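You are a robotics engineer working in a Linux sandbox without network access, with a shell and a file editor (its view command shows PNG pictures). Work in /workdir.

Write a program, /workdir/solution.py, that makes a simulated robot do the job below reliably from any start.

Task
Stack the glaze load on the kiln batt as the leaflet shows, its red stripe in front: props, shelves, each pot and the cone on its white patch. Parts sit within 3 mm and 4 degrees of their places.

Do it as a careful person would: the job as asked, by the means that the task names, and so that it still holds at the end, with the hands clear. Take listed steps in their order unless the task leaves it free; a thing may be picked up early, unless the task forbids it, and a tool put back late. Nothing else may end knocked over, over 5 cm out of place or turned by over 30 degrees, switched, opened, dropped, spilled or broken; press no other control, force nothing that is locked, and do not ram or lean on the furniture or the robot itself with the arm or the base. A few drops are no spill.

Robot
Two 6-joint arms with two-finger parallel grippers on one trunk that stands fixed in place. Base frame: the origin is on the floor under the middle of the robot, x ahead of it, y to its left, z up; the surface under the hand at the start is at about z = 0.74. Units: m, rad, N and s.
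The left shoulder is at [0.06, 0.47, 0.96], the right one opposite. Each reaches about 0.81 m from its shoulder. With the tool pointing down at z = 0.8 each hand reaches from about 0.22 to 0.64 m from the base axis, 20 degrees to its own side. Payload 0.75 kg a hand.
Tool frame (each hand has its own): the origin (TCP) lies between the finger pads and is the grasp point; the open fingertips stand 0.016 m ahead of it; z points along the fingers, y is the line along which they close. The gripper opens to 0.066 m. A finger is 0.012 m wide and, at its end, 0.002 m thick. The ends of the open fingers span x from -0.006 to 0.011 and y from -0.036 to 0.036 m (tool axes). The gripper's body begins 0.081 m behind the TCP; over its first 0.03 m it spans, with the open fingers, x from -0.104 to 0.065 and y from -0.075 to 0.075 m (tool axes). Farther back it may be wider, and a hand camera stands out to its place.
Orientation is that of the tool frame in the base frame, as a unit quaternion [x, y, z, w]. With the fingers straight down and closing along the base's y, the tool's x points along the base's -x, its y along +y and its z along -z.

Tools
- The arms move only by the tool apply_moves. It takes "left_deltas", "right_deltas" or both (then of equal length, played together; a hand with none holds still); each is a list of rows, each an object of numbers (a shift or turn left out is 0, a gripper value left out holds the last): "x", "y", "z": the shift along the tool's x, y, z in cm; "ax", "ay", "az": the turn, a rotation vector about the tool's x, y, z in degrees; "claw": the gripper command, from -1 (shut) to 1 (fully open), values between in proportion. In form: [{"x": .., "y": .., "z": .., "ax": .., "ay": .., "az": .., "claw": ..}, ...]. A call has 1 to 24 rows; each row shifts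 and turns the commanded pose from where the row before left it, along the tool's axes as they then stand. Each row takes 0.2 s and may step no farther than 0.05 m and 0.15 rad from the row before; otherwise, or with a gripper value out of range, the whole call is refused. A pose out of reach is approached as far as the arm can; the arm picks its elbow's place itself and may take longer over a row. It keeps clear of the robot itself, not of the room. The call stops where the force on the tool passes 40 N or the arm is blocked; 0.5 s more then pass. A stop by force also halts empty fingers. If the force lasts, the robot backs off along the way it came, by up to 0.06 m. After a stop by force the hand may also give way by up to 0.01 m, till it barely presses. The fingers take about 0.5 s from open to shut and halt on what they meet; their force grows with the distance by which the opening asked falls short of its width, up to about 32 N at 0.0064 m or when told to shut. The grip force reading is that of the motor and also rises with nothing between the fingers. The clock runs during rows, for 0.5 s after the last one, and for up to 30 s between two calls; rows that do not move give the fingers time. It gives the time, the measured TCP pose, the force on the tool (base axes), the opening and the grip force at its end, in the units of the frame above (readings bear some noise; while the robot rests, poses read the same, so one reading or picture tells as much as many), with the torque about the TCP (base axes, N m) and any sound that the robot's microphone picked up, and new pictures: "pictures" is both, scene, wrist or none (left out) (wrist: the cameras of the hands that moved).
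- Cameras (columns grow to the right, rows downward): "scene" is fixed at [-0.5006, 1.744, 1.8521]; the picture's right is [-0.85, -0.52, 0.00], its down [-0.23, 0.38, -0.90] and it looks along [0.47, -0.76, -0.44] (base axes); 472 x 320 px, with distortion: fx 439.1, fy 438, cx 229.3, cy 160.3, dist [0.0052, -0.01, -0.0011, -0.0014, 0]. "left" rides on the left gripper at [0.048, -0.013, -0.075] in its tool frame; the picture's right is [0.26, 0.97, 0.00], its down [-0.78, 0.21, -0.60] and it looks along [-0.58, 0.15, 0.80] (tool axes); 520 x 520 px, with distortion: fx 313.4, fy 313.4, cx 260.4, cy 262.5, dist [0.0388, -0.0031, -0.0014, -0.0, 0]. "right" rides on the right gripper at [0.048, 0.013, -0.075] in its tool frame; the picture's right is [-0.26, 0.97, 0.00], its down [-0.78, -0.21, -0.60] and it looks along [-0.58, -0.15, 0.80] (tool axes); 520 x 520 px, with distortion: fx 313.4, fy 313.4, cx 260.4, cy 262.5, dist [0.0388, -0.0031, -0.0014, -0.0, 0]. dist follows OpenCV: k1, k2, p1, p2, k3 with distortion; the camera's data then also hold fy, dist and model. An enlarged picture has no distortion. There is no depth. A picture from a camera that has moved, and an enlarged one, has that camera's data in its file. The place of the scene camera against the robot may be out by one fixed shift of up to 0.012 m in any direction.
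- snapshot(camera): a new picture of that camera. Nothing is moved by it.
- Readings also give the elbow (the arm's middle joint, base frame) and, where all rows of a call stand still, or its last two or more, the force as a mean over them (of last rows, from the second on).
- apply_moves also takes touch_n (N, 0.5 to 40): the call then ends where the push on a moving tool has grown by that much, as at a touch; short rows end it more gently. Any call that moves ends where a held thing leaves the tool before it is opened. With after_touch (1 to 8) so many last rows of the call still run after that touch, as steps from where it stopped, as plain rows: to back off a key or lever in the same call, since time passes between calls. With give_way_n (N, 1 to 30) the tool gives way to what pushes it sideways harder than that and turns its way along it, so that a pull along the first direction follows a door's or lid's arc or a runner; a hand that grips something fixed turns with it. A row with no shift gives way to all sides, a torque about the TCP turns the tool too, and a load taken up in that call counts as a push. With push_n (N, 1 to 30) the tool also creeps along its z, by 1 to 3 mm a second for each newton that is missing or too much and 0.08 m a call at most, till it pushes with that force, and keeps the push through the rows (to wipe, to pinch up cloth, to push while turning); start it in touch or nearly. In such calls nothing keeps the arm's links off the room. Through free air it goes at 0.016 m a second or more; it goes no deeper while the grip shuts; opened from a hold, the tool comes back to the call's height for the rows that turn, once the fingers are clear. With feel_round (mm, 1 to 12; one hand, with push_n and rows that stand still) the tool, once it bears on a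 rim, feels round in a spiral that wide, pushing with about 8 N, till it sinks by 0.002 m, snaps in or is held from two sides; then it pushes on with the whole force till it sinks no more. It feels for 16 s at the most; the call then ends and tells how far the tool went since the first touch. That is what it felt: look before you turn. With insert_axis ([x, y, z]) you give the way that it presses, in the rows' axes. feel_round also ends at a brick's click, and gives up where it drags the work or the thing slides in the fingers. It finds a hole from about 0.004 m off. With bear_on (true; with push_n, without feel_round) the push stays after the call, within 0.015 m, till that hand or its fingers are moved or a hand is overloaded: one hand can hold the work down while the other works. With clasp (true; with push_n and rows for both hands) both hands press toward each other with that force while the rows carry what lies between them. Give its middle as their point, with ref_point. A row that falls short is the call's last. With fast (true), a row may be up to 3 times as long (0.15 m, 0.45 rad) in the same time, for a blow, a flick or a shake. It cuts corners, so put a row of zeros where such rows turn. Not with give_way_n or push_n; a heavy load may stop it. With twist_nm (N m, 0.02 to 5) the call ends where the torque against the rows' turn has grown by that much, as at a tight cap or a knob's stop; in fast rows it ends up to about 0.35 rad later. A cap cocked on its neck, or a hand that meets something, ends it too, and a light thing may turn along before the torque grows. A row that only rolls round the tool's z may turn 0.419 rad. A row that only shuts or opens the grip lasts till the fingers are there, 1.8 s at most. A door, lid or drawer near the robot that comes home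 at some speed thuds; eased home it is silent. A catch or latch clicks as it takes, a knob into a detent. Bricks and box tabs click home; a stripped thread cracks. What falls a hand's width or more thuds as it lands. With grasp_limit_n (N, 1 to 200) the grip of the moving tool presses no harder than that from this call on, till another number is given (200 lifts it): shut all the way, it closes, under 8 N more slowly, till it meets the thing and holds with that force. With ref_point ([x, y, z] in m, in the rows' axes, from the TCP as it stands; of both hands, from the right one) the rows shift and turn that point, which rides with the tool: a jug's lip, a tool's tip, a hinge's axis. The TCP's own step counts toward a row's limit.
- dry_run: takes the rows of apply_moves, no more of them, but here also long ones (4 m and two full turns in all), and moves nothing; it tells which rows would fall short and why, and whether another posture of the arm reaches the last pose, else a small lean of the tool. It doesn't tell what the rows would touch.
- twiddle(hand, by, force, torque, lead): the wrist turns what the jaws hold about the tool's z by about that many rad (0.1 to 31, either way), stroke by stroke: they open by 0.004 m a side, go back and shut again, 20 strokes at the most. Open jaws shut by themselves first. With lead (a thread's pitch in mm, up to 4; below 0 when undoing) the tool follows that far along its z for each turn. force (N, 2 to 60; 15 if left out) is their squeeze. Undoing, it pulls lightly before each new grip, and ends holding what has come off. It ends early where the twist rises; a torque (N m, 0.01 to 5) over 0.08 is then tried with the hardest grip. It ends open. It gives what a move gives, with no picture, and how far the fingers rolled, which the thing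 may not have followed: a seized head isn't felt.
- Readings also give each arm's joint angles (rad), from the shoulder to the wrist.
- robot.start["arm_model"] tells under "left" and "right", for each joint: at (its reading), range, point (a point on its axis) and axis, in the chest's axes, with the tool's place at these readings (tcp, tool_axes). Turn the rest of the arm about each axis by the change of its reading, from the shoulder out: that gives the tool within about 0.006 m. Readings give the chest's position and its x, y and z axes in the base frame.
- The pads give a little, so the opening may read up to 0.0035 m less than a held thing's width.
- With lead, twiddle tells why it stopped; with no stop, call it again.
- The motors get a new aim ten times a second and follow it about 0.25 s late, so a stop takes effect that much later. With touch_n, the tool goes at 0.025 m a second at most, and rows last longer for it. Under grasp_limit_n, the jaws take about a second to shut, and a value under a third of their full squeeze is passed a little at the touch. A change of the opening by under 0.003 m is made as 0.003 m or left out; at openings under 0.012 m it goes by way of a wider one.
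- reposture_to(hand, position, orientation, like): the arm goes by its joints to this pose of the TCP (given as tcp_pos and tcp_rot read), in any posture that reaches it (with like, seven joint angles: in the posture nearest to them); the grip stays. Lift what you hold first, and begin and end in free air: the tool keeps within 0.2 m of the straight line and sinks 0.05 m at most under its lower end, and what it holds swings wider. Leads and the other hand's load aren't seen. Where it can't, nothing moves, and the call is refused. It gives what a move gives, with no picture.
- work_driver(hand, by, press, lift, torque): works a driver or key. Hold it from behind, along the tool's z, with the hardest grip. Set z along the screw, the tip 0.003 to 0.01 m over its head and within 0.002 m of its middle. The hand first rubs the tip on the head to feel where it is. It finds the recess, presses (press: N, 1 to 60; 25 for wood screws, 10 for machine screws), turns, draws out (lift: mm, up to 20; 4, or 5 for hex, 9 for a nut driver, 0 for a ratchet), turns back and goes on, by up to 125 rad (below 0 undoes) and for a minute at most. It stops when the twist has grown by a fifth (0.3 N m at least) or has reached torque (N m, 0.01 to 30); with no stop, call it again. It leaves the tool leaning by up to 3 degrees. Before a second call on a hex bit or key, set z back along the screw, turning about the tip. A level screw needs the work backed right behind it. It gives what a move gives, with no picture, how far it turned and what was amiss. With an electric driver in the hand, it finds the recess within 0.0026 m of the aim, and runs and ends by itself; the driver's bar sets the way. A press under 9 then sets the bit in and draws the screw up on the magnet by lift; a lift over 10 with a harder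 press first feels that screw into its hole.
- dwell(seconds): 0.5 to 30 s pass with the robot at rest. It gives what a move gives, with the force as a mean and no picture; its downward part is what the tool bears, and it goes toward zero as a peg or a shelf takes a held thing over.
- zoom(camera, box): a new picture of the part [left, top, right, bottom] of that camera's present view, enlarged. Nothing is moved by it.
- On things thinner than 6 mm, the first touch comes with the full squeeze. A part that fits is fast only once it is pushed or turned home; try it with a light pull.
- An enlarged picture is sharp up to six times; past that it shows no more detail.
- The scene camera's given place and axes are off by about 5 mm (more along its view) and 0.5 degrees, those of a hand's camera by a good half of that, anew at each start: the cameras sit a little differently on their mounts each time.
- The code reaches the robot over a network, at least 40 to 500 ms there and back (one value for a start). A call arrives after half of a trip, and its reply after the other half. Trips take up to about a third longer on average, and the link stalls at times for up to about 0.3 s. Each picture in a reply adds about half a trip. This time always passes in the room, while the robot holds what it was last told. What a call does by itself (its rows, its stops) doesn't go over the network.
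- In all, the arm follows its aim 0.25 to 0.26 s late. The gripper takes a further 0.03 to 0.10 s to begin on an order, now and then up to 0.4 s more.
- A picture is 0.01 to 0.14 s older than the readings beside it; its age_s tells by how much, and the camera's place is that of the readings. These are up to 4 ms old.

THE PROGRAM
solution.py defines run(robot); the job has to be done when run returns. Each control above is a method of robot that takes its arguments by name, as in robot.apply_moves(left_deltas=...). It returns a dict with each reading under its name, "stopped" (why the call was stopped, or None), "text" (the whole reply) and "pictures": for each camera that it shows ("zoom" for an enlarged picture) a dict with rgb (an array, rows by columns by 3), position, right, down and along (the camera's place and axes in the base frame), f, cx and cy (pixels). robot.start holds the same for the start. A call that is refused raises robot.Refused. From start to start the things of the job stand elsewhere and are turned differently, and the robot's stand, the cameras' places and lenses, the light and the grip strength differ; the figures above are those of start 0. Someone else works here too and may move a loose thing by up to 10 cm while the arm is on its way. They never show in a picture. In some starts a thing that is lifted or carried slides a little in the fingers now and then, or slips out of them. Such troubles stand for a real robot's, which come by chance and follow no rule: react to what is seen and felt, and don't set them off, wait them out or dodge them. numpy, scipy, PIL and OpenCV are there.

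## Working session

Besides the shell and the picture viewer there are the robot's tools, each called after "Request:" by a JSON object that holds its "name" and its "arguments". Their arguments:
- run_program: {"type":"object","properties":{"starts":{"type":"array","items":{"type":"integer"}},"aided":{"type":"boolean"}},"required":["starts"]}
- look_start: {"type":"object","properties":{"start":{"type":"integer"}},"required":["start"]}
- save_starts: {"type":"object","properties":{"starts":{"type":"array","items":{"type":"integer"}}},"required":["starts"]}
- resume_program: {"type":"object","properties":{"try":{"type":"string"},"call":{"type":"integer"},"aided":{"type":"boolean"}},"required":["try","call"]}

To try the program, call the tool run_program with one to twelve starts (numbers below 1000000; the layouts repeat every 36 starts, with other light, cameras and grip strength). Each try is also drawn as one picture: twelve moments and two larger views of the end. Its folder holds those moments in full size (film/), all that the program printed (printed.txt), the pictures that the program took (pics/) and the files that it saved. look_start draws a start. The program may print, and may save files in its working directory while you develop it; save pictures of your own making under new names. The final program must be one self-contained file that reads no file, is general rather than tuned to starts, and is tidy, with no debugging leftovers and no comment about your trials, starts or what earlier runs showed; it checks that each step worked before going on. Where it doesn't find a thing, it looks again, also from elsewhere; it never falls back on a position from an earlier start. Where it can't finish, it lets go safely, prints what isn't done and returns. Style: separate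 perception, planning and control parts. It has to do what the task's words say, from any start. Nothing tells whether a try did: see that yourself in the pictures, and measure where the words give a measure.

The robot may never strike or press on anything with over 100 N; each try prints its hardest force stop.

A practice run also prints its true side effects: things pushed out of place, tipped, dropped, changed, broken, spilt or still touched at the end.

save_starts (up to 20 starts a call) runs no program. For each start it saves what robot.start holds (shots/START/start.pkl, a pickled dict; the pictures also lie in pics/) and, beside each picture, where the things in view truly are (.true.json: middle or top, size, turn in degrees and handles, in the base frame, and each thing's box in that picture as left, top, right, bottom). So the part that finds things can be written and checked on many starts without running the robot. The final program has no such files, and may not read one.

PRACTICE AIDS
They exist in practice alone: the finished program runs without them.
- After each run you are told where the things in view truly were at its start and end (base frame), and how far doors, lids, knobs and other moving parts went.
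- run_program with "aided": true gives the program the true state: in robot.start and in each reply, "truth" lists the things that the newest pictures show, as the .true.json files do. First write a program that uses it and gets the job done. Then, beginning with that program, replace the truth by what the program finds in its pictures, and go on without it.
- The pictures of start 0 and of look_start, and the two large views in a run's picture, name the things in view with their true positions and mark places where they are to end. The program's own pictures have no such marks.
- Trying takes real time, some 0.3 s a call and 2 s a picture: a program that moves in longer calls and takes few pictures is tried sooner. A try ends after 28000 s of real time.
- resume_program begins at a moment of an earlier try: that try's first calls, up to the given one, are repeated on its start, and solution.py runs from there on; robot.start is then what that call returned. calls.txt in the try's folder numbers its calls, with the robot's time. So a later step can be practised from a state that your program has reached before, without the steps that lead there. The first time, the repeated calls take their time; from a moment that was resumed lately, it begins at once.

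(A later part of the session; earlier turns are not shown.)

```bash
cd /workdir; cat src/50_plan.py src/55_haul.py
```

```text
@dataclass(frozen=True)
class Grip:
    """How the fingers take a shape, in mm: its width, the height that they close on, how far their
    tips reach past that point and the height that the tips stay above; and their force in N."""
    width: float
    height: float
    depth: float
    lowest: float
    force: float


GRIPS = {PROP: Grip(28, 53, 9, 30, 25), CUP: Grip(51.5, 35, 9, 15, 20), VASE: Grip(43, 28, 9, 10, 20),
         INK_POT: Grip(46, 20, 9, 6, 20), LID: Grip(15, 20.5, 6, 14, 20), CONE: Grip(28, 5, 3.5, 1.5, 15),
         SHELF: Grip(56, 5, 3.5, 1.5, 40), BATT: Grip(12, 17, 2.5, 14.5, 40)}
# How far above its place a shape is lined up: over its pegs or its pot's mouth, or just clear of its patch.
HOVERS = {PROP: 11.5 * MM, SHELF: 11.5 * MM, LID: 6.5 * MM, CUP: 1.3 * MM, VASE: 1.3 * MM, INK_POT: 1.3 * MM,
          CONE: 1.3 * MM}
# From how far a tilt a shape that is let go surely drops onto its foot.
ROCKS = {PROP: 9 * DEG, CUP: 22 * DEG, VASE: 10 * DEG, INK_POT: 28 * DEG, LID: 30 * DEG, CONE: 30 * DEG, SHELF: 0.0}
PAD = np.array([3.4, 0, 16]) * MM
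TIP_CORNERS = np.array([(-1.5, 0, 16), (8.4, 0, 16)]) * MM
WIDEST = 66 * MM
LEANS = np.array([0, 7, 14, -7, 21, -14, 28, -21, 35, -28, 42, -35, 49, -42, 56, 65, 77, -77, 90, -90,
                  103, -103, 135, -135]) * DEG
HEADINGS = np.arange(24) * 15 * DEG
STAND_FRONT, STAND_TOP = 0.195, 0.835
STAND_EDGE = np.array([(STAND_FRONT, y, STAND_TOP) for y in np.arange(-0.6, 0.6, 0.01)])


def grasp_pose(shape, heading, lean):
    """The tool's pose in a shape's frame."""
    grip, rotation = GRIPS[shape], tool_rotation(heading, lean)
    tool = pose(UP * grip.height * MM - rotation @ (PAD - UP * grip.depth * MM), rotation)
    return shifted(tool, UP * max(0, grip.lowest * MM - carry(tool, TIP_CORNERS)[:, 2].min()))


def openings_for(shape):
    """Openings that leave a shape free, the tightest first."""
    return [min(WIDEST, (GRIPS[shape].width + room) * MM) for room in (7, 10, 13, 16)]


def backed(tool, distance):
    return shifted(tool, -distance * tool[:3, 2])


def lean_of(tool):
    """The angle between the fingers and straight down."""
    return np.pi - tilt_of(tool)


def lean_cost(lean):
    return (lean / (25 * DEG)) ** 2


def spins_of(shape, exact):
    """The turns about its own axis that a thing may be set down in."""
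    if shape is SHELF:
        return [0, np.pi]
    return [0] if shape is CONE and exact else HEADINGS


@dataclass
class Transfer:
    """A hand, its grasp in the thing's frame, and where the thing is to go."""
    hand: str = None
    grasp: np.ndarray = None
    goal: np.ndarray = None
    cost: float = np.inf


class Planner:
    """Chooses grasps, viewpoints, spare places and paths from what is believed."""

    CRUISE_GAP = 18 * MM

    def __init__(self, belief):
        self.belief = belief

    # ---- what the arm can reach

    def posture(self, hand, tool):
        arm = self.belief.arms[hand]
        if arm.kinematics.margin(arm.kinematics.solve(tool)) < -0.3:
            return None
        angles = arm.motor_angles(tool)
        return angles if arm.kinematics.margin(angles) >= 0 else None

    def bearing(self, hand, point):
        """Direction and distance of a point from the shoulder, seen from above."""
        x, y = point[:2] - self.belief.arms[hand].kinematics.shoulder[:2]
        return np.arctan2(y, x), np.hypot(x, y)

    def nearest_hand(self, point):
        return min(HANDS, key=lambda hand: self.bearing(hand, point)[1])

    def drawn_in(self, hand, tool):
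        """The posture for a pose, moved toward the middle of the arm's range if it is outside; or None."""
        bearing, distance = self.bearing(hand, tool[:3, 3] - 0.2 * tool[:3, 2])
        inward = turn("z", bearing)[:, 0] * np.sign(0.38 - distance)
        postures = (self.posture(hand, shifted(tool, inward * step)) for step in np.arange(0, 0.08, 4 * MM))
        return next((angles for angles in postures if angles is not None), None)

    # ---- what it would touch

    def obstacles(self, without=()):
        return np.vstack([STAND_EDGE] + [carry(thing.pose, thing.shape.skin)
                                         for thing in self.belief.standing() if thing not in without])

    @staticmethod
    def gap(obstacles, shape, placed, within=0.03):
        """The distance of a shape from the obstacles' points, up to a limit."""
        local = carry(inverse(placed), obstacles)
        low, high = shape.bounds
        local = local[((local > low - within) & (local < high + within)).all(1)]
        return shape.distance(local).min(initial=within)

    def headroom(self, shape, placed):
        """How far the corners of a shape stay above the table, the flat things and the robot's stand."""
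        corners = carry(placed, shape.corners)
        floor = np.where(corners[:, 0] < STAND_FRONT, STAND_TOP, self.belief.floor(corners))
        return (corners[:, 2] - floor).min()

    def hand_gap(self, obstacles, tool, opening):
        """The hand's distance from all that it would pass on its way down to this pose."""
        blades = fingers(round(opening / MM))
        higher = obstacles[obstacles[:, 2] > carry(tool, blades.corners)[:, 2].min()]
        return min(self.gap(higher, blades, tool), self.gap(higher, HAND_BODY, tool),
                   self.headroom(HAND_BODY, tool) - 5 * MM)

    def effort(self, hand, tool, opening, obstacles):
        """How awkward it is to work at this pose: to come, to go, and to lift."""
        if tool[2, 2] > -0.3:
            return np.inf
        margin = np.inf
        for place in (tool, backed(tool, 0.07), shifted(tool, UP * 0.025)):
            angles = self.posture(hand, place)
            if angles is None:
                return np.inf
            margin = min(margin, self.belief.arms[hand].kinematics.margin(angles))
        gap = min(self.hand_gap(obstacles, place, opening)
                  for place in (tool, backed(tool, 0.025), shifted(tool, UP * 0.025)))
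        if margin < 0.02 or gap < 2 * MM:
            return np.inf
        strain = (max(0, 0.2 - margin) / 0.15) ** 2 + 0.1 * (angles[3] ** 2 + angles[5] ** 2)
        return strain + lean_cost(lean_of(tool)) + (max(0, 16 - gap / MM) / 6) ** 2

    def opening_at(self, thing, tool):
        """The opening that keeps the fingers farthest from both the thing and its neighbours."""
        obstacles, width = self.obstacles([thing]), GRIPS[thing.shape].width * MM
        return max(openings_for(thing.shape),
                   key=lambda opening: min((opening - width) / 2, self.hand_gap(obstacles, tool, opening)))

    def opening_over(self, thing, tool):
        """The widest opening, and so the best view, that keeps clear of a thing's neighbours."""
        obstacles, tightest = self.obstacles([thing]), openings_for(thing.shape)[0]
        return next((opening for opening in np.linspace(WIDEST, tightest, 5)
                     if self.hand_gap(obstacles, tool, opening) > 6 * MM), tightest)

    def top_near(self, point):
        """The height of the highest thing round a point."""
        obstacles = self.obstacles()[len(STAND_EDGE):]
        return obstacles[np.linalg.norm(obstacles[:, :2] - point[:2], axis=1) < 0.045, 2].max(initial=TABLE_Z)

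    # ---- grasping and placing

    def grasps(self, thing, lean):
        """Grasps whose fingers close level and stay above what the thing rests on."""
        if thing.shape is SHELF:
            headings = (np.pi / 2, -np.pi / 2)
        else:
            headings = HEADINGS + np.arctan2(thing.pose[2, 1], thing.pose[2, 0])
        grasps = (grasp_pose(thing.shape, heading, lean) for heading in headings)
        return [grasp for grasp in grasps
                if abs(thing.pose[2, :3] @ grasp[:3, 1]) < (0.5 if thing.shape is SHELF else 0.15)]

    def tipped(self, thing, placed, grasp):
        """An upright pose, tilted as far as is safe where that spares the tool a steep lean."""
        tool = placed @ grasp
        tilt = np.clip(lean_of(tool) - 30 * DEG, 0, ROCKS[thing.shape])
        if not tilt or not is_upright(placed):
            return placed
        rotation = Rotation.from_rotvec(unit(np.cross(tool[:3, 2], -UP)) * tilt).as_matrix() @ placed[:3, :3]
        return pose(placed[:3, 3] - UP * (thing.shape.skin @ rotation[2]).min(), rotation)

    def placing(self, hand, thing, grasp, goal, exact, obstacles):
        """The easiest way to set a thing down at a goal, given the grasp."""
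        best = Transfer()
        for spin in spins_of(thing.shape, exact):
            placed = goal @ flat_pose(0, 0, 0, spin)
            if abs((placed @ grasp)[2, 1]) < 0.3:
                placed = placed if exact else self.tipped(thing, placed, grasp)
                cost = self.effort(hand, placed @ grasp, openings_for(thing.shape)[0], obstacles)
                if cost < best.cost:
                    best = Transfer(hand, grasp, placed, cost)
        return best

    @staticmethod
    def shyness(thing, grasp):
        """The extra cost of a grasp that is like one that has failed."""
        return sum(4 * np.exp(-4 * ((thing.pose @ grasp - tool) ** 2).sum()) for tool in thing.mishaps)

    def pickings(self, hand, thing, lean, obstacles):
        """The grasps of one lean that can be made, each with its cost, the easiest first."""
        picks = [(self.shyness(thing, grasp)
                  + self.effort(hand, thing.pose @ grasp, openings_for(thing.shape)[0], obstacles), grasp)
                 for grasp in self.grasps(thing, lean)]
        return sorted((pick for pick in picks if np.isfinite(pick[0])), key=lambda pick: pick[0])

    def transfer(self, thing, goals, exact, steepest, obstacles):
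        """The easiest single move of a thing. `goals` lists, for each hand, costs and poses to end in."""
        best = Transfer()
        for lean, hand in itertools.product(LEANS[np.abs(LEANS) <= steepest], goals):
            if lean_cost(abs(lean) - tilt_of(thing.pose)) >= best.cost or self.bearing(hand, thing.pose[:3, 3])[1] > 0.8:
                continue
            picks = self.pickings(hand, thing, lean, obstacles)
            for (cost, grasp), (extra, goal) in itertools.product(
                    picks[:1] if len(spins_of(thing.shape, exact)) > 2 else picks, goals[hand]):
                if cost + extra < best.cost:
                    option = self.placing(hand, thing, grasp, goal, exact, obstacles)
                    option.cost += cost + extra
                    best = min(best, option, key=lambda plan: plan.cost)
        return best

    def setting_home(self, thing, goal):
        """A move of a thing straight to its place in the stack."""
        steepest = (15 if thing.shape is SHELF else 30) * DEG
        return self.transfer(thing, dict.fromkeys(HANDS, [(0, goal)]), True, steepest, self.obstacles([thing]))

    def spare_places(self, hand, thing, near, reserved, count=3):
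        """Free, level spots in easy reach and near a point, each with a cost. `reserved` are points to avoid."""
        side = np.sign(self.belief.arms[hand].kinematics.shoulder[1])
        spots = np.array(box_corners(np.arange(0.27, 0.6, 0.02), side * np.arange(0.1, 0.46, 0.02), [0.0]))
        ring = spokes(12) * (thing.shape.radius + 0.015)
        levels = self.belief.floor((spots[:, None] + ring).reshape(-1, 3), without=thing).reshape(len(spots), -1)
        spots[:, 2] = levels.max(1)
        taken = np.vstack([reserved, self.obstacles([thing, *(t for t in self.belief.things if t.shape is BOARD)])])
        room = cKDTree(taken[:, :2]).query(spots[:, :2])[0] - thing.shape.radius
        reach = np.array([self.bearing(hand, spot)[1] for spot in spots])
        costs = ((0.08 - room).clip(0) / 0.03) ** 2 + ((reach - 0.42) / 0.1) ** 2 \
            + np.linalg.norm(spots[:, :2] - near[:2], axis=1) / 0.3
        costs[(np.ptp(levels, axis=1) > 2 * MM) | (room < 0.02)] = np.inf
        return [(costs[row], spots[row]) for row in np.argsort(costs)[:count] if np.isfinite(costs[row])]

    def setting_aside(self, thing, reserved):
        """A move to a spare place: upright, or else lying so that it can be stood up from there."""
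        obstacles = self.obstacles([thing])
        places = {hand: self.spare_places(hand, thing, thing.pose[:3, 3], reserved) for hand in HANDS}
        upright = {hand: [(cost, pose(spot)) for cost, spot in places[hand]] for hand in HANDS}
        plan = self.transfer(thing, upright, False, (22 if thing.shape is SHELF else 80) * DEG, obstacles)
        if plan.hand or is_upright(thing.pose) or thing.shape in FLATS:
            return plan
        lying = {hand: [] for hand in HANDS}
        for hand, heading in itertools.product(HANDS, HEADINGS[::2]):
            rotation = turn("z", heading) @ turn("y", RESTING_TILTS[thing.shape][0] * DEG)
            for _, spot in places[hand][:1]:
                laid = self.belief.rested(thing, pose(spot - rotation @ thing.shape.middle, rotation))
                onward = self.transfer(Thing(thing.name, thing.shape, pose=laid), {hand: upright[hand][:1]},
                                       False, 80 * DEG, obstacles)
                lying[hand].append((onward.cost, laid))
        return self.transfer(thing, lying, False, np.pi, obstacles)

    def drawing(self, shelf):
        """A hand and its tool poses that draw a far shelf nearer, the open fingertips on its top; or None."""
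        hand = self.nearest_hand(shelf.pose[:3, 3])
        bearing, distance = self.bearing(hand, shelf.pose[:3, 3])
        across = yaw_of(shelf.pose) + np.pi * (abs(wrap(yaw_of(shelf.pose) - bearing)) > np.pi / 2)
        frame, obstacles = flat_pose(*shelf.pose[:3, 3], across), self.obstacles([shelf])
        higher = obstacles[obstacles[:, 2] > frame[2, 3] + 2 * MM]
        for lean, length, veer in itertools.product(np.arange(14, 45, 3) * DEG, (1.0, 0.6, 0.35), (0, 0.5, -0.5)):
            pull = length * np.clip(distance - 0.52, 0.04, 0.16)
            frames = [frame @ flat_pose(-way, veer * way, 0) for way in np.linspace(0, pull, 5)]
            rotation = tool_rotation(0, lean)
            tools = [place @ pose((-8 * MM, 0, SHELF_TOP * MM) - rotation @ TIP_CORNERS[1], rotation) for place in frames]
            level = np.ptp(self.belief.floor(carry(frames[-1], SHELF.corners), without=shelf)) < 2 * MM
            postures = [self.posture(hand, shifted(tool, UP * rise)) for tool in tools for rise in (-0.015, 0.03)]
            if level and all(angles is not None for angles in postures) \
                    and all(self.gap(higher, SHELF, place) > 5 * MM for place in frames[1:]) \
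                    and all(self.hand_gap(obstacles, tool, WIDEST) > 2 * MM for tool in tools):
                return hand, tools
        return None

    # ---- looking and travelling

    def viewpoint(self, hand, target, distance, swing=0.0, lean=-12 * DEG):
        """A tool pose that shows the target in the open half of the picture, as near to the wish as can be."""
        mount, obstacles = self.belief.arms[hand].mount, self.obstacles()
        sight = carry(mount, (0, 0, 0)) + distance * unit(mount[:3, 2] + 0.9 * UP)
        trials = itertools.product(np.arange(0, 70, 6) * DEG, (0, 0.03, 0.06, 0.1), (1, 0.5, 0))
        for extra, back, share in sorted(trials, key=lambda t: t[0] / 0.3 + t[1] / 0.05 + 2 * (1 - t[2])):
            rotation = tool_rotation(self.bearing(hand, target)[0] + share * swing, lean + extra)
            tool = backed(pose(target - rotation @ sight, rotation), back)
            if self.posture(hand, tool) is not None and self.free(obstacles, tool, WIDEST, None):
                return tool
        return None

    def free(self, obstacles, tool, opening, load):
        solids = [(fingers(round(opening / MM)), tool), (HAND_BODY, tool)]
        solids += [(load.shape, tool @ load.pose)] if load else []
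        return all(min(self.gap(obstacles, *solid), self.headroom(*solid)) >= self.CRUISE_GAP for solid in solids)

    def line(self, hand, start, end, step=0.012):
        """Postures along a straight line between two tool poses, or None."""
        twist = to_twist(inverse(start) @ end)
        count = int(max(np.linalg.norm(twist[:3]) / step, np.linalg.norm(twist[3:]) / 0.06)) + 1
        path = [self.drawn_in(hand, blend(start, end, share)) for share in np.arange(1, count + 1) / count]
        return None if any(angles is None for angles in path) else path

    def route(self, hand, angles, goal, opening, load):
        """Straight up, across at the lowest height that clears everything, and straight down; or None."""
        arm, obstacles = self.belief.arms[hand], self.obstacles()
        start = arm.tool(angles)
        for level in min(start[2, 3], goal[2, 3]) + np.arange(0, 0.3, 0.015):
            above = [shifted(tool, UP * max(0, level - tool[2, 3])) for tool in (start, goal)]
            ends = [angles if level <= start[2, 3] else self.drawn_in(hand, above[0]), self.drawn_in(hand, above[1])]
            if ends[0] is None or ends[1] is None:
                continue
            count = int(max(np.linalg.norm((above[1] - above[0])[:3, 3]) / 0.03, np.abs(ends[1] - ends[0]).max() / 0.1))
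            shares = np.linspace(0, 1, count + 3)[1:]
            across = ends[0] + np.outer((shares + np.sin(shares * np.pi / 2) ** 2) / 2, ends[1] - ends[0])
            if all(self.free(obstacles, arm.tool(posture), opening, load) for posture in across):
                up = self.line(hand, start, above[0], 0.02) if level > start[2, 3] else []
                down = self.line(hand, above[1], goal, 0.02) if level > goal[2, 3] else []
                if up is not None and down is not None:
                    return [*up, *across, *down]
        return None


@dataclass
class Stroke:
    """One pull on a peg of the batt: the peg in the batt's frame, and the batt's x, y and yaw along the way."""
    peg: np.ndarray
    states: np.ndarray


class Haulage:
    """Plans how the batt is drawn from the ware board to where both arms reach it, its stripe to the robot.

    It is too heavy to lift by a peg, and a gripped peg turns in the fingers. So the batt follows each
    pull like a trailer, and a beam search strings such strokes together.
    """

    SWING = 0.22  # The batt turns by one radian for so much pull across the line from its middle to the peg.
    HALF = BATT.bounds[1][:2]
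    PEGS = np.array(PEG_SPOTS) * MM
    PULLS = np.vstack([spokes(16)[:, :2] * length for length in (0.014, 0.03, 0.055, 0.085)])
    MARGIN = 11 * MM

    def __init__(self, belief, board, batt):
        self.belief, self.board, self.batt = belief, board, batt
        self.edge = carry(board.pose, BOARD.corners)[:, 0].min()
        self.site = np.array([min(0.305, self.edge - self.HALF[0] - 0.015), 0.0, 0.0])

    @property
    def state(self):
        return np.array([*self.batt.pose[:2, 3], yaw_of(self.batt.pose)])

    def depth(self, states):
        """Half the batt's extent along x."""
        return np.abs(np.cos(states[..., 2])) * self.HALF[0] + np.abs(np.sin(states[..., 2])) * self.HALF[1]

    def arrived(self, states, slack=1.0):
        misses = np.abs(np.stack([*np.moveaxis(states - self.site, -1, 0)[:2], wrap(states[..., 2])], -1))
        return (misses < slack * np.array([0.016, 0.022, 2.5 * DEG])).all(-1) \
            & (states[..., 0] + self.depth(states) < self.edge - 3 * MM / slack)

    def resting(self, state):
        """The batt's pose at a state: on the board, on the table, or tilted from one to the other."""
        x, y, yaw = state
        depth = self.depth(state)
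        if x > self.edge or x + depth < self.edge:
            return flat_pose(x, y, TABLE_Z + FLATS[BOARD] * (x > self.edge), yaw)
        slope = FLATS[BOARD] / (self.edge - x + depth)
        return pose((x, y, TABLE_Z + slope * depth), turn("y", -slope) @ turn("z", yaw))

    @staticmethod
    def turned(points, yaws):
        c, s = np.cos(yaws), np.sin(yaws)
        return np.stack([c * points[..., 0] - s * points[..., 1], s * points[..., 0] + c * points[..., 1]], -1)

    def pull(self, states, pegs, pulls, steps=4):
        """The states that the batt passes, in a new first axis, and where the pegs start and end."""
        yaws, track = states[:, 2], []
        start = states[:, :2] + self.turned(pegs, yaws)
        for step in range(1, steps + 1):
            yaws = yaws + dot(unit(self.turned(pegs, yaws + np.pi / 2)), pulls) / (steps * self.SWING)
            track.append(np.column_stack([start + pulls * step / steps - self.turned(pegs, yaws), yaws]))
        return np.array(track), np.array([start, start + pulls])

    def touches(self, track, thing):
        """For each stroke of a track: does the batt come too near to the thing?"""
        points = carry(thing.pose, thing.shape.skin)[:, :2]
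        points = points[np.unique((points / 0.012).round(), axis=0, return_index=True)[1]]
        points = points[np.linalg.norm(points[:, None] - track[-1, ::37, :2], axis=2).min(1) < 0.2]
        local = self.turned(points[:, None, None] - track[1::2, :, :2], -track[1::2, :, 2])
        return (np.abs(local) < self.HALF + self.MARGIN).all(-1).any((0, 1))

    def allowed(self, states, track):
        """The batt keeps off the stand, turns while it is on the board, and never climbs back."""
        xs, depths = track[..., 0], self.depth(track)
        was_down = states[:, 0] + self.depth(states) < self.edge
        skew = np.abs(wrap(track[..., 2]))
        return ((xs - depths > np.minimum(STAND_FRONT + 0.008, states[:, 0] - self.depth(states)))
                & ((xs > self.edge + 0.008) | (skew < np.maximum(28 * DEG, np.abs(wrap(states[:, 2])))))
                & ((states[:, 0] > self.edge) | (xs < states[:, 0] + 0.005) | was_down)
                & (~was_down | (xs + depths < self.edge))).all(0)

    def plan(self, beam=40):
        """Strokes that bring the batt to the site, if there are any, and the things that have to make way."""
        things = [thing for thing in self.belief.standing() if thing.shape not in (BOARD, BATT)]
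        trouble = np.array([8.0 if thing.shape is SHELF else 2.5 for thing in things])
        shoulders = np.array([arm.kinematics.shoulder[:2] for arm in self.belief.arms.values()])
        states, costs, hit, stories = self.state[None], np.zeros(1), np.zeros((1, len(things)), bool), [[]]
        best_cost, best = np.inf, ([], [])
        for depth in range(20):
            parent, peg, pull = (index.ravel() for index in np.indices((len(states), 4, len(self.PULLS))))
            track, ends = self.pull(states[parent], self.PEGS[peg], self.PULLS[pull])
            reach = np.linalg.norm(ends[:, None] - shoulders[:, None], axis=3).max(0).min(0)
            cost = costs[parent] + 1 + np.linalg.norm(self.PULLS[pull], axis=1) / 0.2 + ((reach - 0.57).clip(0) / 0.05) ** 2
            cost[(reach > 0.71) | ~self.allowed(states[parent], track)] = np.inf
            done = self.arrived(track[-1], 0.6)
            way = np.hypot(np.linalg.norm(track[-1, :, :2] - self.site[:2], axis=1) / 0.05, wrap(track[-1, :, 2]) / 0.17)
            ahead = ~done * (1 + way) * 1.15 ** depth
            rows = np.argsort(cost + ahead + hit[parent] @ trouble)[:25 * beam]
            rows = rows[np.isfinite(cost[rows])]
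            if not len(rows):
                break
            hits = hit[parent[rows]] | np.array([self.touches(track[:, rows], thing) for thing in things], bool).T
            order = np.argsort(cost[rows] + ahead[rows] + hits @ trouble)
            cells = (track[-1, rows[order]] / (0.012, 0.012, 4 * DEG)).round()
            order = order[np.sort(np.unique(cells, axis=0, return_index=True)[1])[:beam]]
            rows, hit = rows[order], hits[order]
            states, costs = track[-1, rows], cost[rows]
            stories = [stories[parent[row]] + [Stroke(self.PEGS[peg[row]], track[:, row])] for row in rows]
            totals = costs + hit @ trouble
            for index in np.flatnonzero(done[rows]):
                if totals[index] < best_cost:
                    best_cost, best = totals[index], (stories[index], list(itertools.compress(things, hit[index])))
            if totals.min() + 1 >= best_cost:
                break
        return best

    def swept(self, strokes):
        """Points of the ground that the batt covers on its way and at the site."""
        states = [self.site] + [state for stroke in strokes for state in stroke.states]
        return np.vstack([carry(self.resting(state), BATT.skin[::6]) for state in states])

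    def tools(self, stroke, grasp):
        """The tool's poses along a stroke; it stays as upright as it starts."""
        start, point = self.batt.pose @ grasp, carry(grasp, PAD)
        rotations = [turn("z", state[2] - self.state[2]) @ start[:3, :3] for state in stroke.states]
        return [pose(carry(self.resting(state), point) - rotation @ PAD, rotation)
                for state, rotation in zip(stroke.states, rotations)]

    def hold(self, planner, stroke):
        """The hand and the grasp on the peg that suit a stroke."""
        best, obstacles, opening = Transfer(), planner.obstacles([self.batt]), openings_for(BATT)[-1]
        for lean, hand, heading in itertools.product(LEANS[np.abs(LEANS) < 45 * DEG], HANDS, HEADINGS):
            grasp = pose((*stroke.peg, 0)) @ grasp_pose(BATT, heading, lean)
            cost = planner.shyness(self.batt, grasp) + 0.1 * lean_cost(lean)
            for tool in [self.batt.pose @ grasp, *self.tools(stroke, grasp)[1::2]] if 3 * lean_cost(lean) < best.cost else []:
                cost += planner.effort(hand, tool, opening, obstacles) if cost < best.cost else 0
            if cost < best.cost:
                best = Transfer(hand, grasp, self.resting(stroke.states[-1]), cost)
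        return best
```

```bash
cd /workdir; cat src/60_hand.py src/70_skills.py
```

```text
# ======================================================================================
# Control
# ======================================================================================

class Setback(Exception):
    """A step went wrong and has to be tried afresh."""


class Hand:
    """Moves one arm and its gripper.

    The joints are soft and have friction: each trails its command by an angle that depends on the
    way it last turned, and sags under a load. The commands lead by as much.
    """

    RISING = np.array([-0.1, -0.25, -0.55, -0.1, -0.2, -0.15]) * DEG
    FALLING = np.array([0.08, 1.4, 0.4, 0.1, 0.2, 0.15]) * DEG
    RESTING = (RISING + FALLING) / 2

    def __init__(self, robot, name, model):
        self.robot, self.name, self.model = robot, name, model
        self.note(robot.start)
        self.sag = self.free_sag = np.zeros(6)
        self.load = self.source = None
        self.parked = self.gripping = False
        self.take_stock()

    def note(self, reply):
        self.reply = reply
        self.angles = self.model.kinematics.read(reply, self.name)
        self.opening = reply[f"{self.name}_gripper_width"]
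        self.support = reply[f"{self.name}_wrist_force"][2]

    @property
    def tool(self):
        return self.model.tool(self.angles)

    def take_stock(self):
        """Command the arm to stay where it is, so that its command is known."""
        self.command = self.angles - self.RESTING - self.sag
        tool = self.model.kinematics.forward(self.command)
        try:
            self.note(self.robot.reposture_to(hand=self.name, position=tool[:3, 3].tolist(),
                                              orientation=Rotation.from_matrix(tool[:3, :3]).as_quat().tolist(),
                                              like=list(self.reply[f"{self.name}_joint angles"])))
        except self.robot.Refused:
            pass

    def rows_to(self, command):
        """Rows that take the commanded posture to a new one, none of them too long."""
        for count in itertools.count(1):
            tools = [self.model.kinematics.forward(angles) for angles in np.linspace(self.command, command, count + 1)]
            steps = np.array([to_twist(inverse(first) @ second) for first, second in zip(tools, tools[1:])])
            if (np.linalg.norm(steps.reshape(-1, 2, 3), axis=2) < (0.048, 0.145)).all():
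                self.command = command
                return [dict(zip(("x", "y", "z", "ax", "ay", "az"), np.r_[step[:3] * 100, step[3:] / DEG].tolist()))
                        for step in steps]

    def play(self, rows, picture=False, **options):
        for first in range(0, len(rows), 24):
            pictures = "wrist" if picture and first + 24 >= len(rows) else "none"
            self.note(self.robot.apply_moves(**{f"{self.name}_deltas": rows[first:first + 24]},
                                             pictures=pictures, **options))
            stopped = self.reply["stopped"]
            if stopped or "out of reach" in self.reply["text"]:
                self.take_stock()
                raise Setback(f"the {self.name} arm stopped short: {stopped or 'out of reach'}")

    def follow(self, path, picture=False, learn=0.5):
        """Go through a list of postures. What the joints miss at the end counts, in part, as sag."""
        expected, driven, rows = self.angles, np.zeros(6, bool), []
        for goal in path:
            moving = np.abs(goal - expected) > 0.04 * DEG
            lag = np.where(moving, np.where(goal > expected, self.RISING, self.FALLING), self.RESTING)
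            expected = np.where(moving, goal, expected)
            rows += self.rows_to(np.where(driven & ~moving, self.command, expected - lag - self.sag))
            driven |= moving
        self.play(rows + [{}], picture)
        self.sag = (self.sag + learn * driven * (self.angles - expected)).clip(-2 * DEG, 2 * DEG)

    def miss(self, tool, point):
        """The shift and turn that would take a point that rides with the tool to its place at a tool pose."""
        rotation = Rotation.from_matrix(tool[:3, :3] @ self.tool[:3, :3].T)
        return np.r_[carry(tool, point) - carry(self.tool, point), rotation.as_rotvec()]

    def is_at(self, tool, point, across, upright):
        miss = self.miss(tool, point)
        return np.hypot(*miss[:2]) < across and abs(miss[2]) < upright and abs(miss[5]) < 0.8 * DEG

    def settle(self, tool, point, across, upright, tries):
        """Correct the tool's pose till a point that rides with it is this near to its place."""
        for _ in range(tries):
            if self.is_at(tool, point, across, upright):
                return
            here, miss = carry(self.tool, point), self.miss(tool, point)
            weights = 1 / np.array([0.3 * MM, 0.3 * MM, 0.7 * upright, 1 * DEG, 1 * DEG, 0.3 * DEG])
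            slopes = self.model.kinematics.jacobian(self.angles, here) * weights[:, None]
            reluctance = np.diag(1 / (np.array([0.15, 0.15, 0.1, 0.6, 0.6, 0.6]) * DEG) ** 2)
            self.follow([self.angles + np.linalg.solve(slopes.T @ slopes + reluctance, slopes.T @ (weights * miss))])

    def open(self, opening=WIDEST):
        if abs(opening - self.opening) > 1.5 * MM or self.gripping:
            self.sag = self.free_sag if self.gripping else self.sag
            self.load, self.gripping = None, False
            self.play([{"claw": 2 * opening / WIDEST - 1}, {}], grasp_limit_n=200)

    def shut(self, force):
        self.gripping, self.free_sag = True, self.sag
        self.play([{"claw": -1}, {}], grasp_limit_n=force)

    def holds(self, thing):
        return -6 * MM < self.opening - GRIPS[thing.shape].width * MM < 3 * MM

    def relax(self):
        """Take the strain out of the joints, so that they stay put when the fingers open."""
        self.play(self.rows_to(self.angles - self.RESTING - self.sag))

    def pause(self):
        """Stand still and take a picture."""
        self.play([{}], picture=True)


class Skills:
    """Looking, taking, setting down and dragging, each checked as it goes."""

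    # Tool poses that show the left half of the table: x, y, z, heading and lean in degrees.
    SURVEY = [(0.26, 0.08, 1.0, -25, -8), (0.44, 0.19, 0.98, -20, 3), (0.29, 0.32, 0.98, -10, -8),
              (0.45, 0.42, 0.98, -10, 0), (0.32, 0.52, 0.98, -5, -8)]

    def __init__(self, robot, things):
        self.belief = Belief(robot.start, things)
        self.eyes, self.planner = Eyes(self.belief), Planner(self.belief)
        self.hands = {name: Hand(robot, name, self.belief.arms[name]) for name in HANDS}

    # ---- moving

    def park(self, hand):
        if not hand.parked:
            side = 1 if hand.name == "left" else -1
            hand.follow(self.route(hand, pose((0.29, 0.55 * side, 1.02), tool_rotation(0.1 * side))))
            hand.parked = True

    def route(self, hand, tool):
        path = self.planner.route(hand.name, hand.angles, tool, hand.opening, hand.load)
        if path is None:
            raise Setback(f"there is no clear way for the {hand.name} hand")
        return path

    def travel(self, hand, tool, picture=False):
        """Go anywhere, over all things and with the other hand out of the way."""
        for other in self.hands.values():
            if other is not hand:
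                self.park(other)
        hand.parked = False
        hand.follow(self.route(hand, tool), picture)

    def move(self, hand, tool, picture=False, learn=0.5, step=0.012):
        """Go a short, straight way."""
        path = self.planner.line(hand.name, hand.tool, tool, step)
        if path is None:
            raise Setback(f"the {hand.name} hand can't reach there")
        hand.follow(path, picture, learn)

    # ---- looking

    def view(self, hand):
        """The picture that the hand's last move ended with."""
        view = View(hand.reply["pictures"][hand.name], hand.name, hand.angles, hand.opening)
        view.wood = self.eyes.wood.get(hand.name)
        return view

    def observe(self, hand):
        """Bring the belief up to date from the hand's picture."""
        view = self.view(hand)
        if hand.load:
            self.check_load(hand, view)
        self.eyes.track_all(view)

    def survey(self):
        views = []
        for hand, side, offset in ((self.hands["right"], -1, 0.03), (self.hands["left"], 1, 0.0)):
            for x, y, z, heading, lean in self.SURVEY[::-1 if hand.parked else 1]:
                tool = pose((x, side * y + offset, z), tool_rotation(side * heading * DEG, lean * DEG))
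                self.travel(hand, tool, True)
                views.append(self.view(hand))
        return views

    def look_at(self, hand, point, distance, swing=0.0, lean=-12 * DEG):
        tool = self.planner.viewpoint(hand.name, point, distance, swing, lean)
        if tool is None:
            return None
        hand.open()
        self.travel(hand, tool, True)
        return self.view(hand)

    def hand_for(self, point):
        """The hand that is out already, if it is near enough to a place; else the nearest."""
        for hand in self.hands.values():
            if not hand.parked and self.planner.bearing(hand.name, point)[1] < 0.62:
                return hand
        return self.hands[self.planner.nearest_hand(point)]

    def look_round(self, point, without=(), distance=0.2):
        """Close views of a place from two sides."""
        hand, views = self.hand_for(point), []
        for swing, lean in ((-40 * DEG, -10 * DEG), (40 * DEG, 8 * DEG)):
            view = self.look_at(hand, point, distance, swing, lean)
            if view:
                self.eyes.track_all(view, without)
                views.append(view)
        return views

    def search(self, things, views, hint=None):
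        """Find things of one kind in some views, with closer looks where they leave a doubt."""
        if things[0].shape is SHELF:
            for shelf in things:
                self.eyes.find_shelf(shelf, views)
            return
        for point in self.eyes.find_round(things, views, hint)[:1 + len(things)]:
            missing = [thing for thing in things if thing.pose is None]
            close = self.look_round(point) if missing else []
            if close:
                self.eyes.find_round(missing, close, point)

    def locate(self, thing, stacked=False):
        """Look afresh at a thing, and search for it if it has gone."""
        if thing.pose is not None:
            point = carry(thing.pose, thing.shape.middle)
            views = self.look_round(point, [thing], 0.25 if thing.shape is SHELF else 0.2)
            if stacked and self.eyes.examine(thing, views):
                return
            thing.pose = None
            if views:
                self.search([thing], views, point)
        if thing.pose is None:
            self.search([thing], self.survey())
        if thing.pose is None:
            raise Setback(f"the {thing.name} is nowhere to be seen")

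    def sight(self, batt):
        """Find the batt afresh."""
        self.belief.put(batt, batt.pose, spread_of(batt.pose, (0.03, 0.03, 0.005), 4 * DEG, 25 * DEG))
        point = carry(batt.pose, BATT.middle)
        hand, sighted = self.hand_for(point), 0
        for swing, distance in ((-20, 0.27), (30, 0.27), (0, 0.36), (-50, 0.33)):
            view = self.look_at(hand, point, distance, swing * DEG)
            if view and self.eyes.sight_batt(batt, view):
                self.eyes.track_all(view, [batt])
                point, sighted = carry(batt.pose, BATT.middle), sighted + 1
            if sighted == 2:
                return
        if not sighted and not any(self.eyes.sight_batt(batt, view) for view in self.survey()):
            batt.unseen = UNSEEN_LIMIT
            raise Setback("the batt is nowhere to be seen")

    # ---- taking

    def reach_for(self, hand, thing, grasp):
        """Bring the open fingers round a thing, looking at it on the way."""
        def approach(clearance):
            tool = thing.pose @ grasp
            top = carry(thing.pose, thing.shape.skin)[:, 2].max()
            return backed(tool, (top + clearance - carry(tool, TIP_CORNERS)[:, 2].min()) / -tool[2, 2])

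        thing.mishaps.append(thing.pose @ grasp)
        hand.open(self.planner.opening_over(thing, approach(0.008)))
        for clearance, go in ((0.035, self.travel), (0.008, self.move)):
            go(hand, approach(clearance), True)
            view = self.view(hand)
            self.eyes.track_all(view, [thing])
            self.belief.jostle(thing, 1 * MM)
            if not self.eyes.track(view, thing) and (thing.unseen or thing.shape is not BATT):
                raise Setback(f"the {thing.name} isn't where it was")
        tool = thing.pose @ grasp
        hand.open(self.planner.opening_at(thing, tool))
        self.move(hand, backed(tool, 0.006), step=0.008)
        if np.linalg.norm((hand.tool - backed(tool, 0.006))[:3, 3]) > 7 * MM:
            raise Setback(f"something is in the way to the {thing.name}")
        self.move(hand, tool, learn=0, step=0.004)
        hand.settle(tool, PAD, 1.6 * MM, 1.0 * MM if GRIPS[thing.shape].depth < 5 else 2.5 * MM, 3)

    def grip(self, hand, thing, grasp):
        self.reach_for(hand, thing, grasp)
        hand.shut(GRIPS[thing.shape].force)
        if not hand.holds(thing):
            raise Setback(f"the fingers missed the {thing.name}")

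    def take(self, hand, thing, grasp):
        self.grip(hand, thing, grasp)
        hand.load, hand.source = thing, thing.pose
        # Shutting centres the thing between the fingers, but leaves it where it is along them.
        held = from_twist(to_twist(inverse(hand.tool) @ thing.pose @ grasp) * (1, 0, 1, 0, 1, 0)) @ inverse(grasp)
        pivot = carry(grasp, PAD)
        self.belief.put(thing, held, spread_of(held, (1 * MM, 0.4 * MM, 1 * MM), 1.5 * DEG, 2 * DEG, pivot), hand.name)
        self.belief.change_load(hand.name, 1.0)
        width = hand.opening
        self.move(hand, shifted(hand.tool, UP * 0.035), True, step=0.007)
        self.observe(hand)
        slide = np.linalg.norm(carry(inverse(thing.pose), PAD) - carry(inverse(held), PAD))
        if slide > 0.7 * GRIPS[thing.shape].depth * MM + 2 * MM or abs(hand.opening - width) > 1.2 * MM:
            raise Setback(f"the {thing.name} has slid in the fingers")

    def check_load(self, hand, view):
        """Measure how the thing sits in the fingers; it may have slid since the last look."""
        thing = hand.load
        if hand.opening < 0.3 * GRIPS[thing.shape].width * MM:
            raise Setback(f"the {thing.name} has slipped out")
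        pivot = carry(inverse(thing.pose), PAD)
        for shift, tilt, reaches, good in ((0.5 * MM, 0.7 * DEG, (6, 4, 3, 2, 2), 0.5),
                                           (5 * MM, 8 * DEG, (24, 16, 10, 6, 4, 3, 2), 0.42)):
            self.belief.loosen(thing, spread_of(thing.pose, (shift, 0.1 * MM, shift), tilt, tilt / 2, pivot))
            if self.eyes.track(view, thing, reaches, good):
                return
        raise Setback(f"the {thing.name} sits in the fingers in an unknown way")

    # ---- setting down

    def press_down(self, hand, goal, force):
        """Lower the load toward its goal till it is borne with about this force. Gives its height then."""
        def height():
            return (hand.tool @ hand.load.pose - goal)[2, 3]

        stiffness = (0.5 / self.planner.bearing(hand.name, goal[:3, 3])[1]) ** 2
        step = np.clip(3.5 * MM / stiffness, 1.5 * MM, 4 * MM)
        for aim in np.arange(height() - step, -25 * MM, -step):
            self.move(hand, shifted(goal, UP * aim) @ inverse(hand.load.pose), learn=0, step=0.003)
            if hand.support > force or height() - aim > 8 * MM / stiffness + 2 * MM:
                break
        return height()

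    def hover(self, hand, goal, height):
        """The tool's pose that holds the load at a height over its goal."""
        return shifted(goal(), UP * height) @ inverse(hand.load.pose)

    def come_over(self, hand, goal, height, bearers):
        """Bring the load to a height over its goal, and see that what is to bear it is still there."""
        self.travel(hand, self.hover(hand, goal, height + 0.018), True)
        self.observe(hand)
        self.move(hand, self.hover(hand, goal, height + 0.005), True, step=0.006)
        self.observe(hand)
        for thing in bearers:
            if thing.unseen >= 2:
                thing.unseen = UNSEEN_LIMIT
                raise Setback(f"the {thing.name} isn't where it was")

    def line_up(self, hand, goal, height, within, rounds):
        """Correct the hovering load till a fresh picture shows it this near to the spot over its goal."""
        for _ in range(rounds):
            hand.settle(self.hover(hand, goal, height), hand.load.pose[:3, 3], within, 1 * MM, 8)
            hand.pause()
            self.observe(hand)
            within *= 1.1
            if hand.is_at(self.hover(hand, goal, height), hand.load.pose[:3, 3], within + 0.1 * MM, 1.4 * MM):
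                return

    def set_in_place(self, hand, goal, bearers):
        """Put the load at a place in the stack. The goal is a function that gives its pose as now believed.

        Pressing makes the soft arm creep aside. So only what pegs guide is pressed home; the rest is let go
        just clear of its seat.
        """
        thing, height = hand.load, HOVERS[hand.load.shape]
        self.come_over(hand, goal, height, bearers)
        if thing.shape not in (PROP, SHELF):
            self.line_up(hand, goal, height, 0.5 * MM, 7)
            self.let_go(hand, goal())
            return
        for _ in range(6):
            self.line_up(hand, goal, height, 1.0 * MM, 2)
            if self.press_down(hand, goal(), 7) < PEG_HEIGHT * MM / 2:
                hand.relax()
                self.let_go(hand, goal())
                return
            self.move(hand, shifted(hand.tool, UP * 0.008), step=0.004)
        raise Setback(f"the {thing.name} won't go over its pegs")

    def set_down(self, hand, goal):
        """Put the load down where a few millimetres don't matter."""
        thing = hand.load
        if np.linalg.norm((hand.tool @ thing.pose - goal)[:2, 3]) > 0.025:
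            self.travel(hand, shifted(goal, UP * 0.02) @ inverse(thing.pose))
        self.press_down(hand, goal, 4)
        hand.relax()
        self.let_go(hand, goal)
        thing.unseen = UNSEEN_LIMIT

    def let_go(self, hand, goal):
        """Open the fingers and draw them off. The thing is expected to settle as it would at the goal."""
        thing, placed = hand.load, hand.tool @ hand.load.pose
        settled = pose((*placed[:2, 3], goal[2, 3]), goal[:3, :3])
        opening = self.planner.opening_at(thing, hand.tool)
        self.belief.change_load(hand.name, 0.01)
        self.belief.put(thing, settled, spread_of(settled, (2 * MM, 2 * MM, 1 * MM), 0.7 * DEG, 3 * DEG))
        hand.open(opening)
        self.draw_off(hand)

    def draw_off(self, hand):
        """Back off along the fingers till their tips are over the things round them."""
        tool = hand.tool
        rise = self.planner.top_near(tool[:3, 3]) + 0.012 - carry(tool, TIP_CORNERS)[:, 2].min()
        self.move(hand, backed(tool, max(rise, 0.02) / max(-tool[2, 2], 0.5)), step=0.007)

    # ---- dragging

    def pull_batt(self, batt, hold, tools):
        """Grip a peg of the batt and take it through some tool poses."""
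        hand = self.hands[hold.hand]
        self.grip(hand, batt, hold.grasp)
        batt.unseen = UNSEEN_LIMIT
        for tool in [*tools, tools[-1]]:
            self.move(hand, tool, learn=0.6, step=0.008)
        hand.sag = hand.free_sag
        hand.relax()
        hand.open(openings_for(BATT)[-1])
        batt.pose = hold.goal
        batt.mishaps.clear()
        self.draw_off(hand)

    def draw_shelf(self, shelf, hand, tools):
        """Press the fingertips on a shelf and slide it along."""
        hand.open()
        self.travel(hand, shifted(tools[0], UP * 0.025), True)
        if not self.eyes.track(self.view(hand), shelf):
            raise Setback(f"the {shelf.name} isn't where it was")
        self.move(hand, shifted(tools[0], UP * 0.004), step=0.007)
        hand.follow([self.planner.posture(hand.name, shifted(tool, UP * -0.015)) for tool in tools[:1] * 3 + tools], learn=0)
        shelf.pose = shifted(shelf.pose, (tools[-1] - tools[0])[:3, 3])
        shelf.unseen = UNSEEN_LIMIT
        self.draw_off(hand)

    # ---- after a setback

    def free_hand(self, hand, reserved):
        """Leave the hand empty, open and clear of all things."""
        thing = hand.load
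        if thing and hand.opening > 0.3 * GRIPS[thing.shape].width * MM:
            self.put_by(hand, reserved)
            return
        if thing:
            below = self.belief.rested(thing, flat_pose(*hand.tool[:3, 3]))
            self.belief.put(thing, below, upright_guess(below).spread)
            self.belief.change_load(hand.name, 0.01)
            thing.unseen = UNSEEN_LIMIT
        if hand.gripping:
            hand.sag = hand.free_sag
            hand.relax()
            hand.open(min(WIDEST, hand.opening + 0.012))
        if not self.planner.free(self.planner.obstacles(), hand.tool, hand.opening, None):
            self.draw_off(hand)

    def put_by(self, hand, reserved):
        """Set the load down where it came from if it is still over that; else at a spare place, if there is one."""
        thing, goal = hand.load, hand.source
        if np.linalg.norm((hand.tool @ thing.pose - goal)[:2, 3]) > 0.025:
            plans = [self.planner.placing(hand.name, thing, inverse(thing.pose), pose(spot), False, self.planner.obstacles())
                     for _, spot in self.planner.spare_places(hand.name, thing, hand.tool[:3, 3], reserved)]
            goal = next((plan.goal for plan in plans if plan.hand), goal)
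        self.set_down(hand, goal)
```

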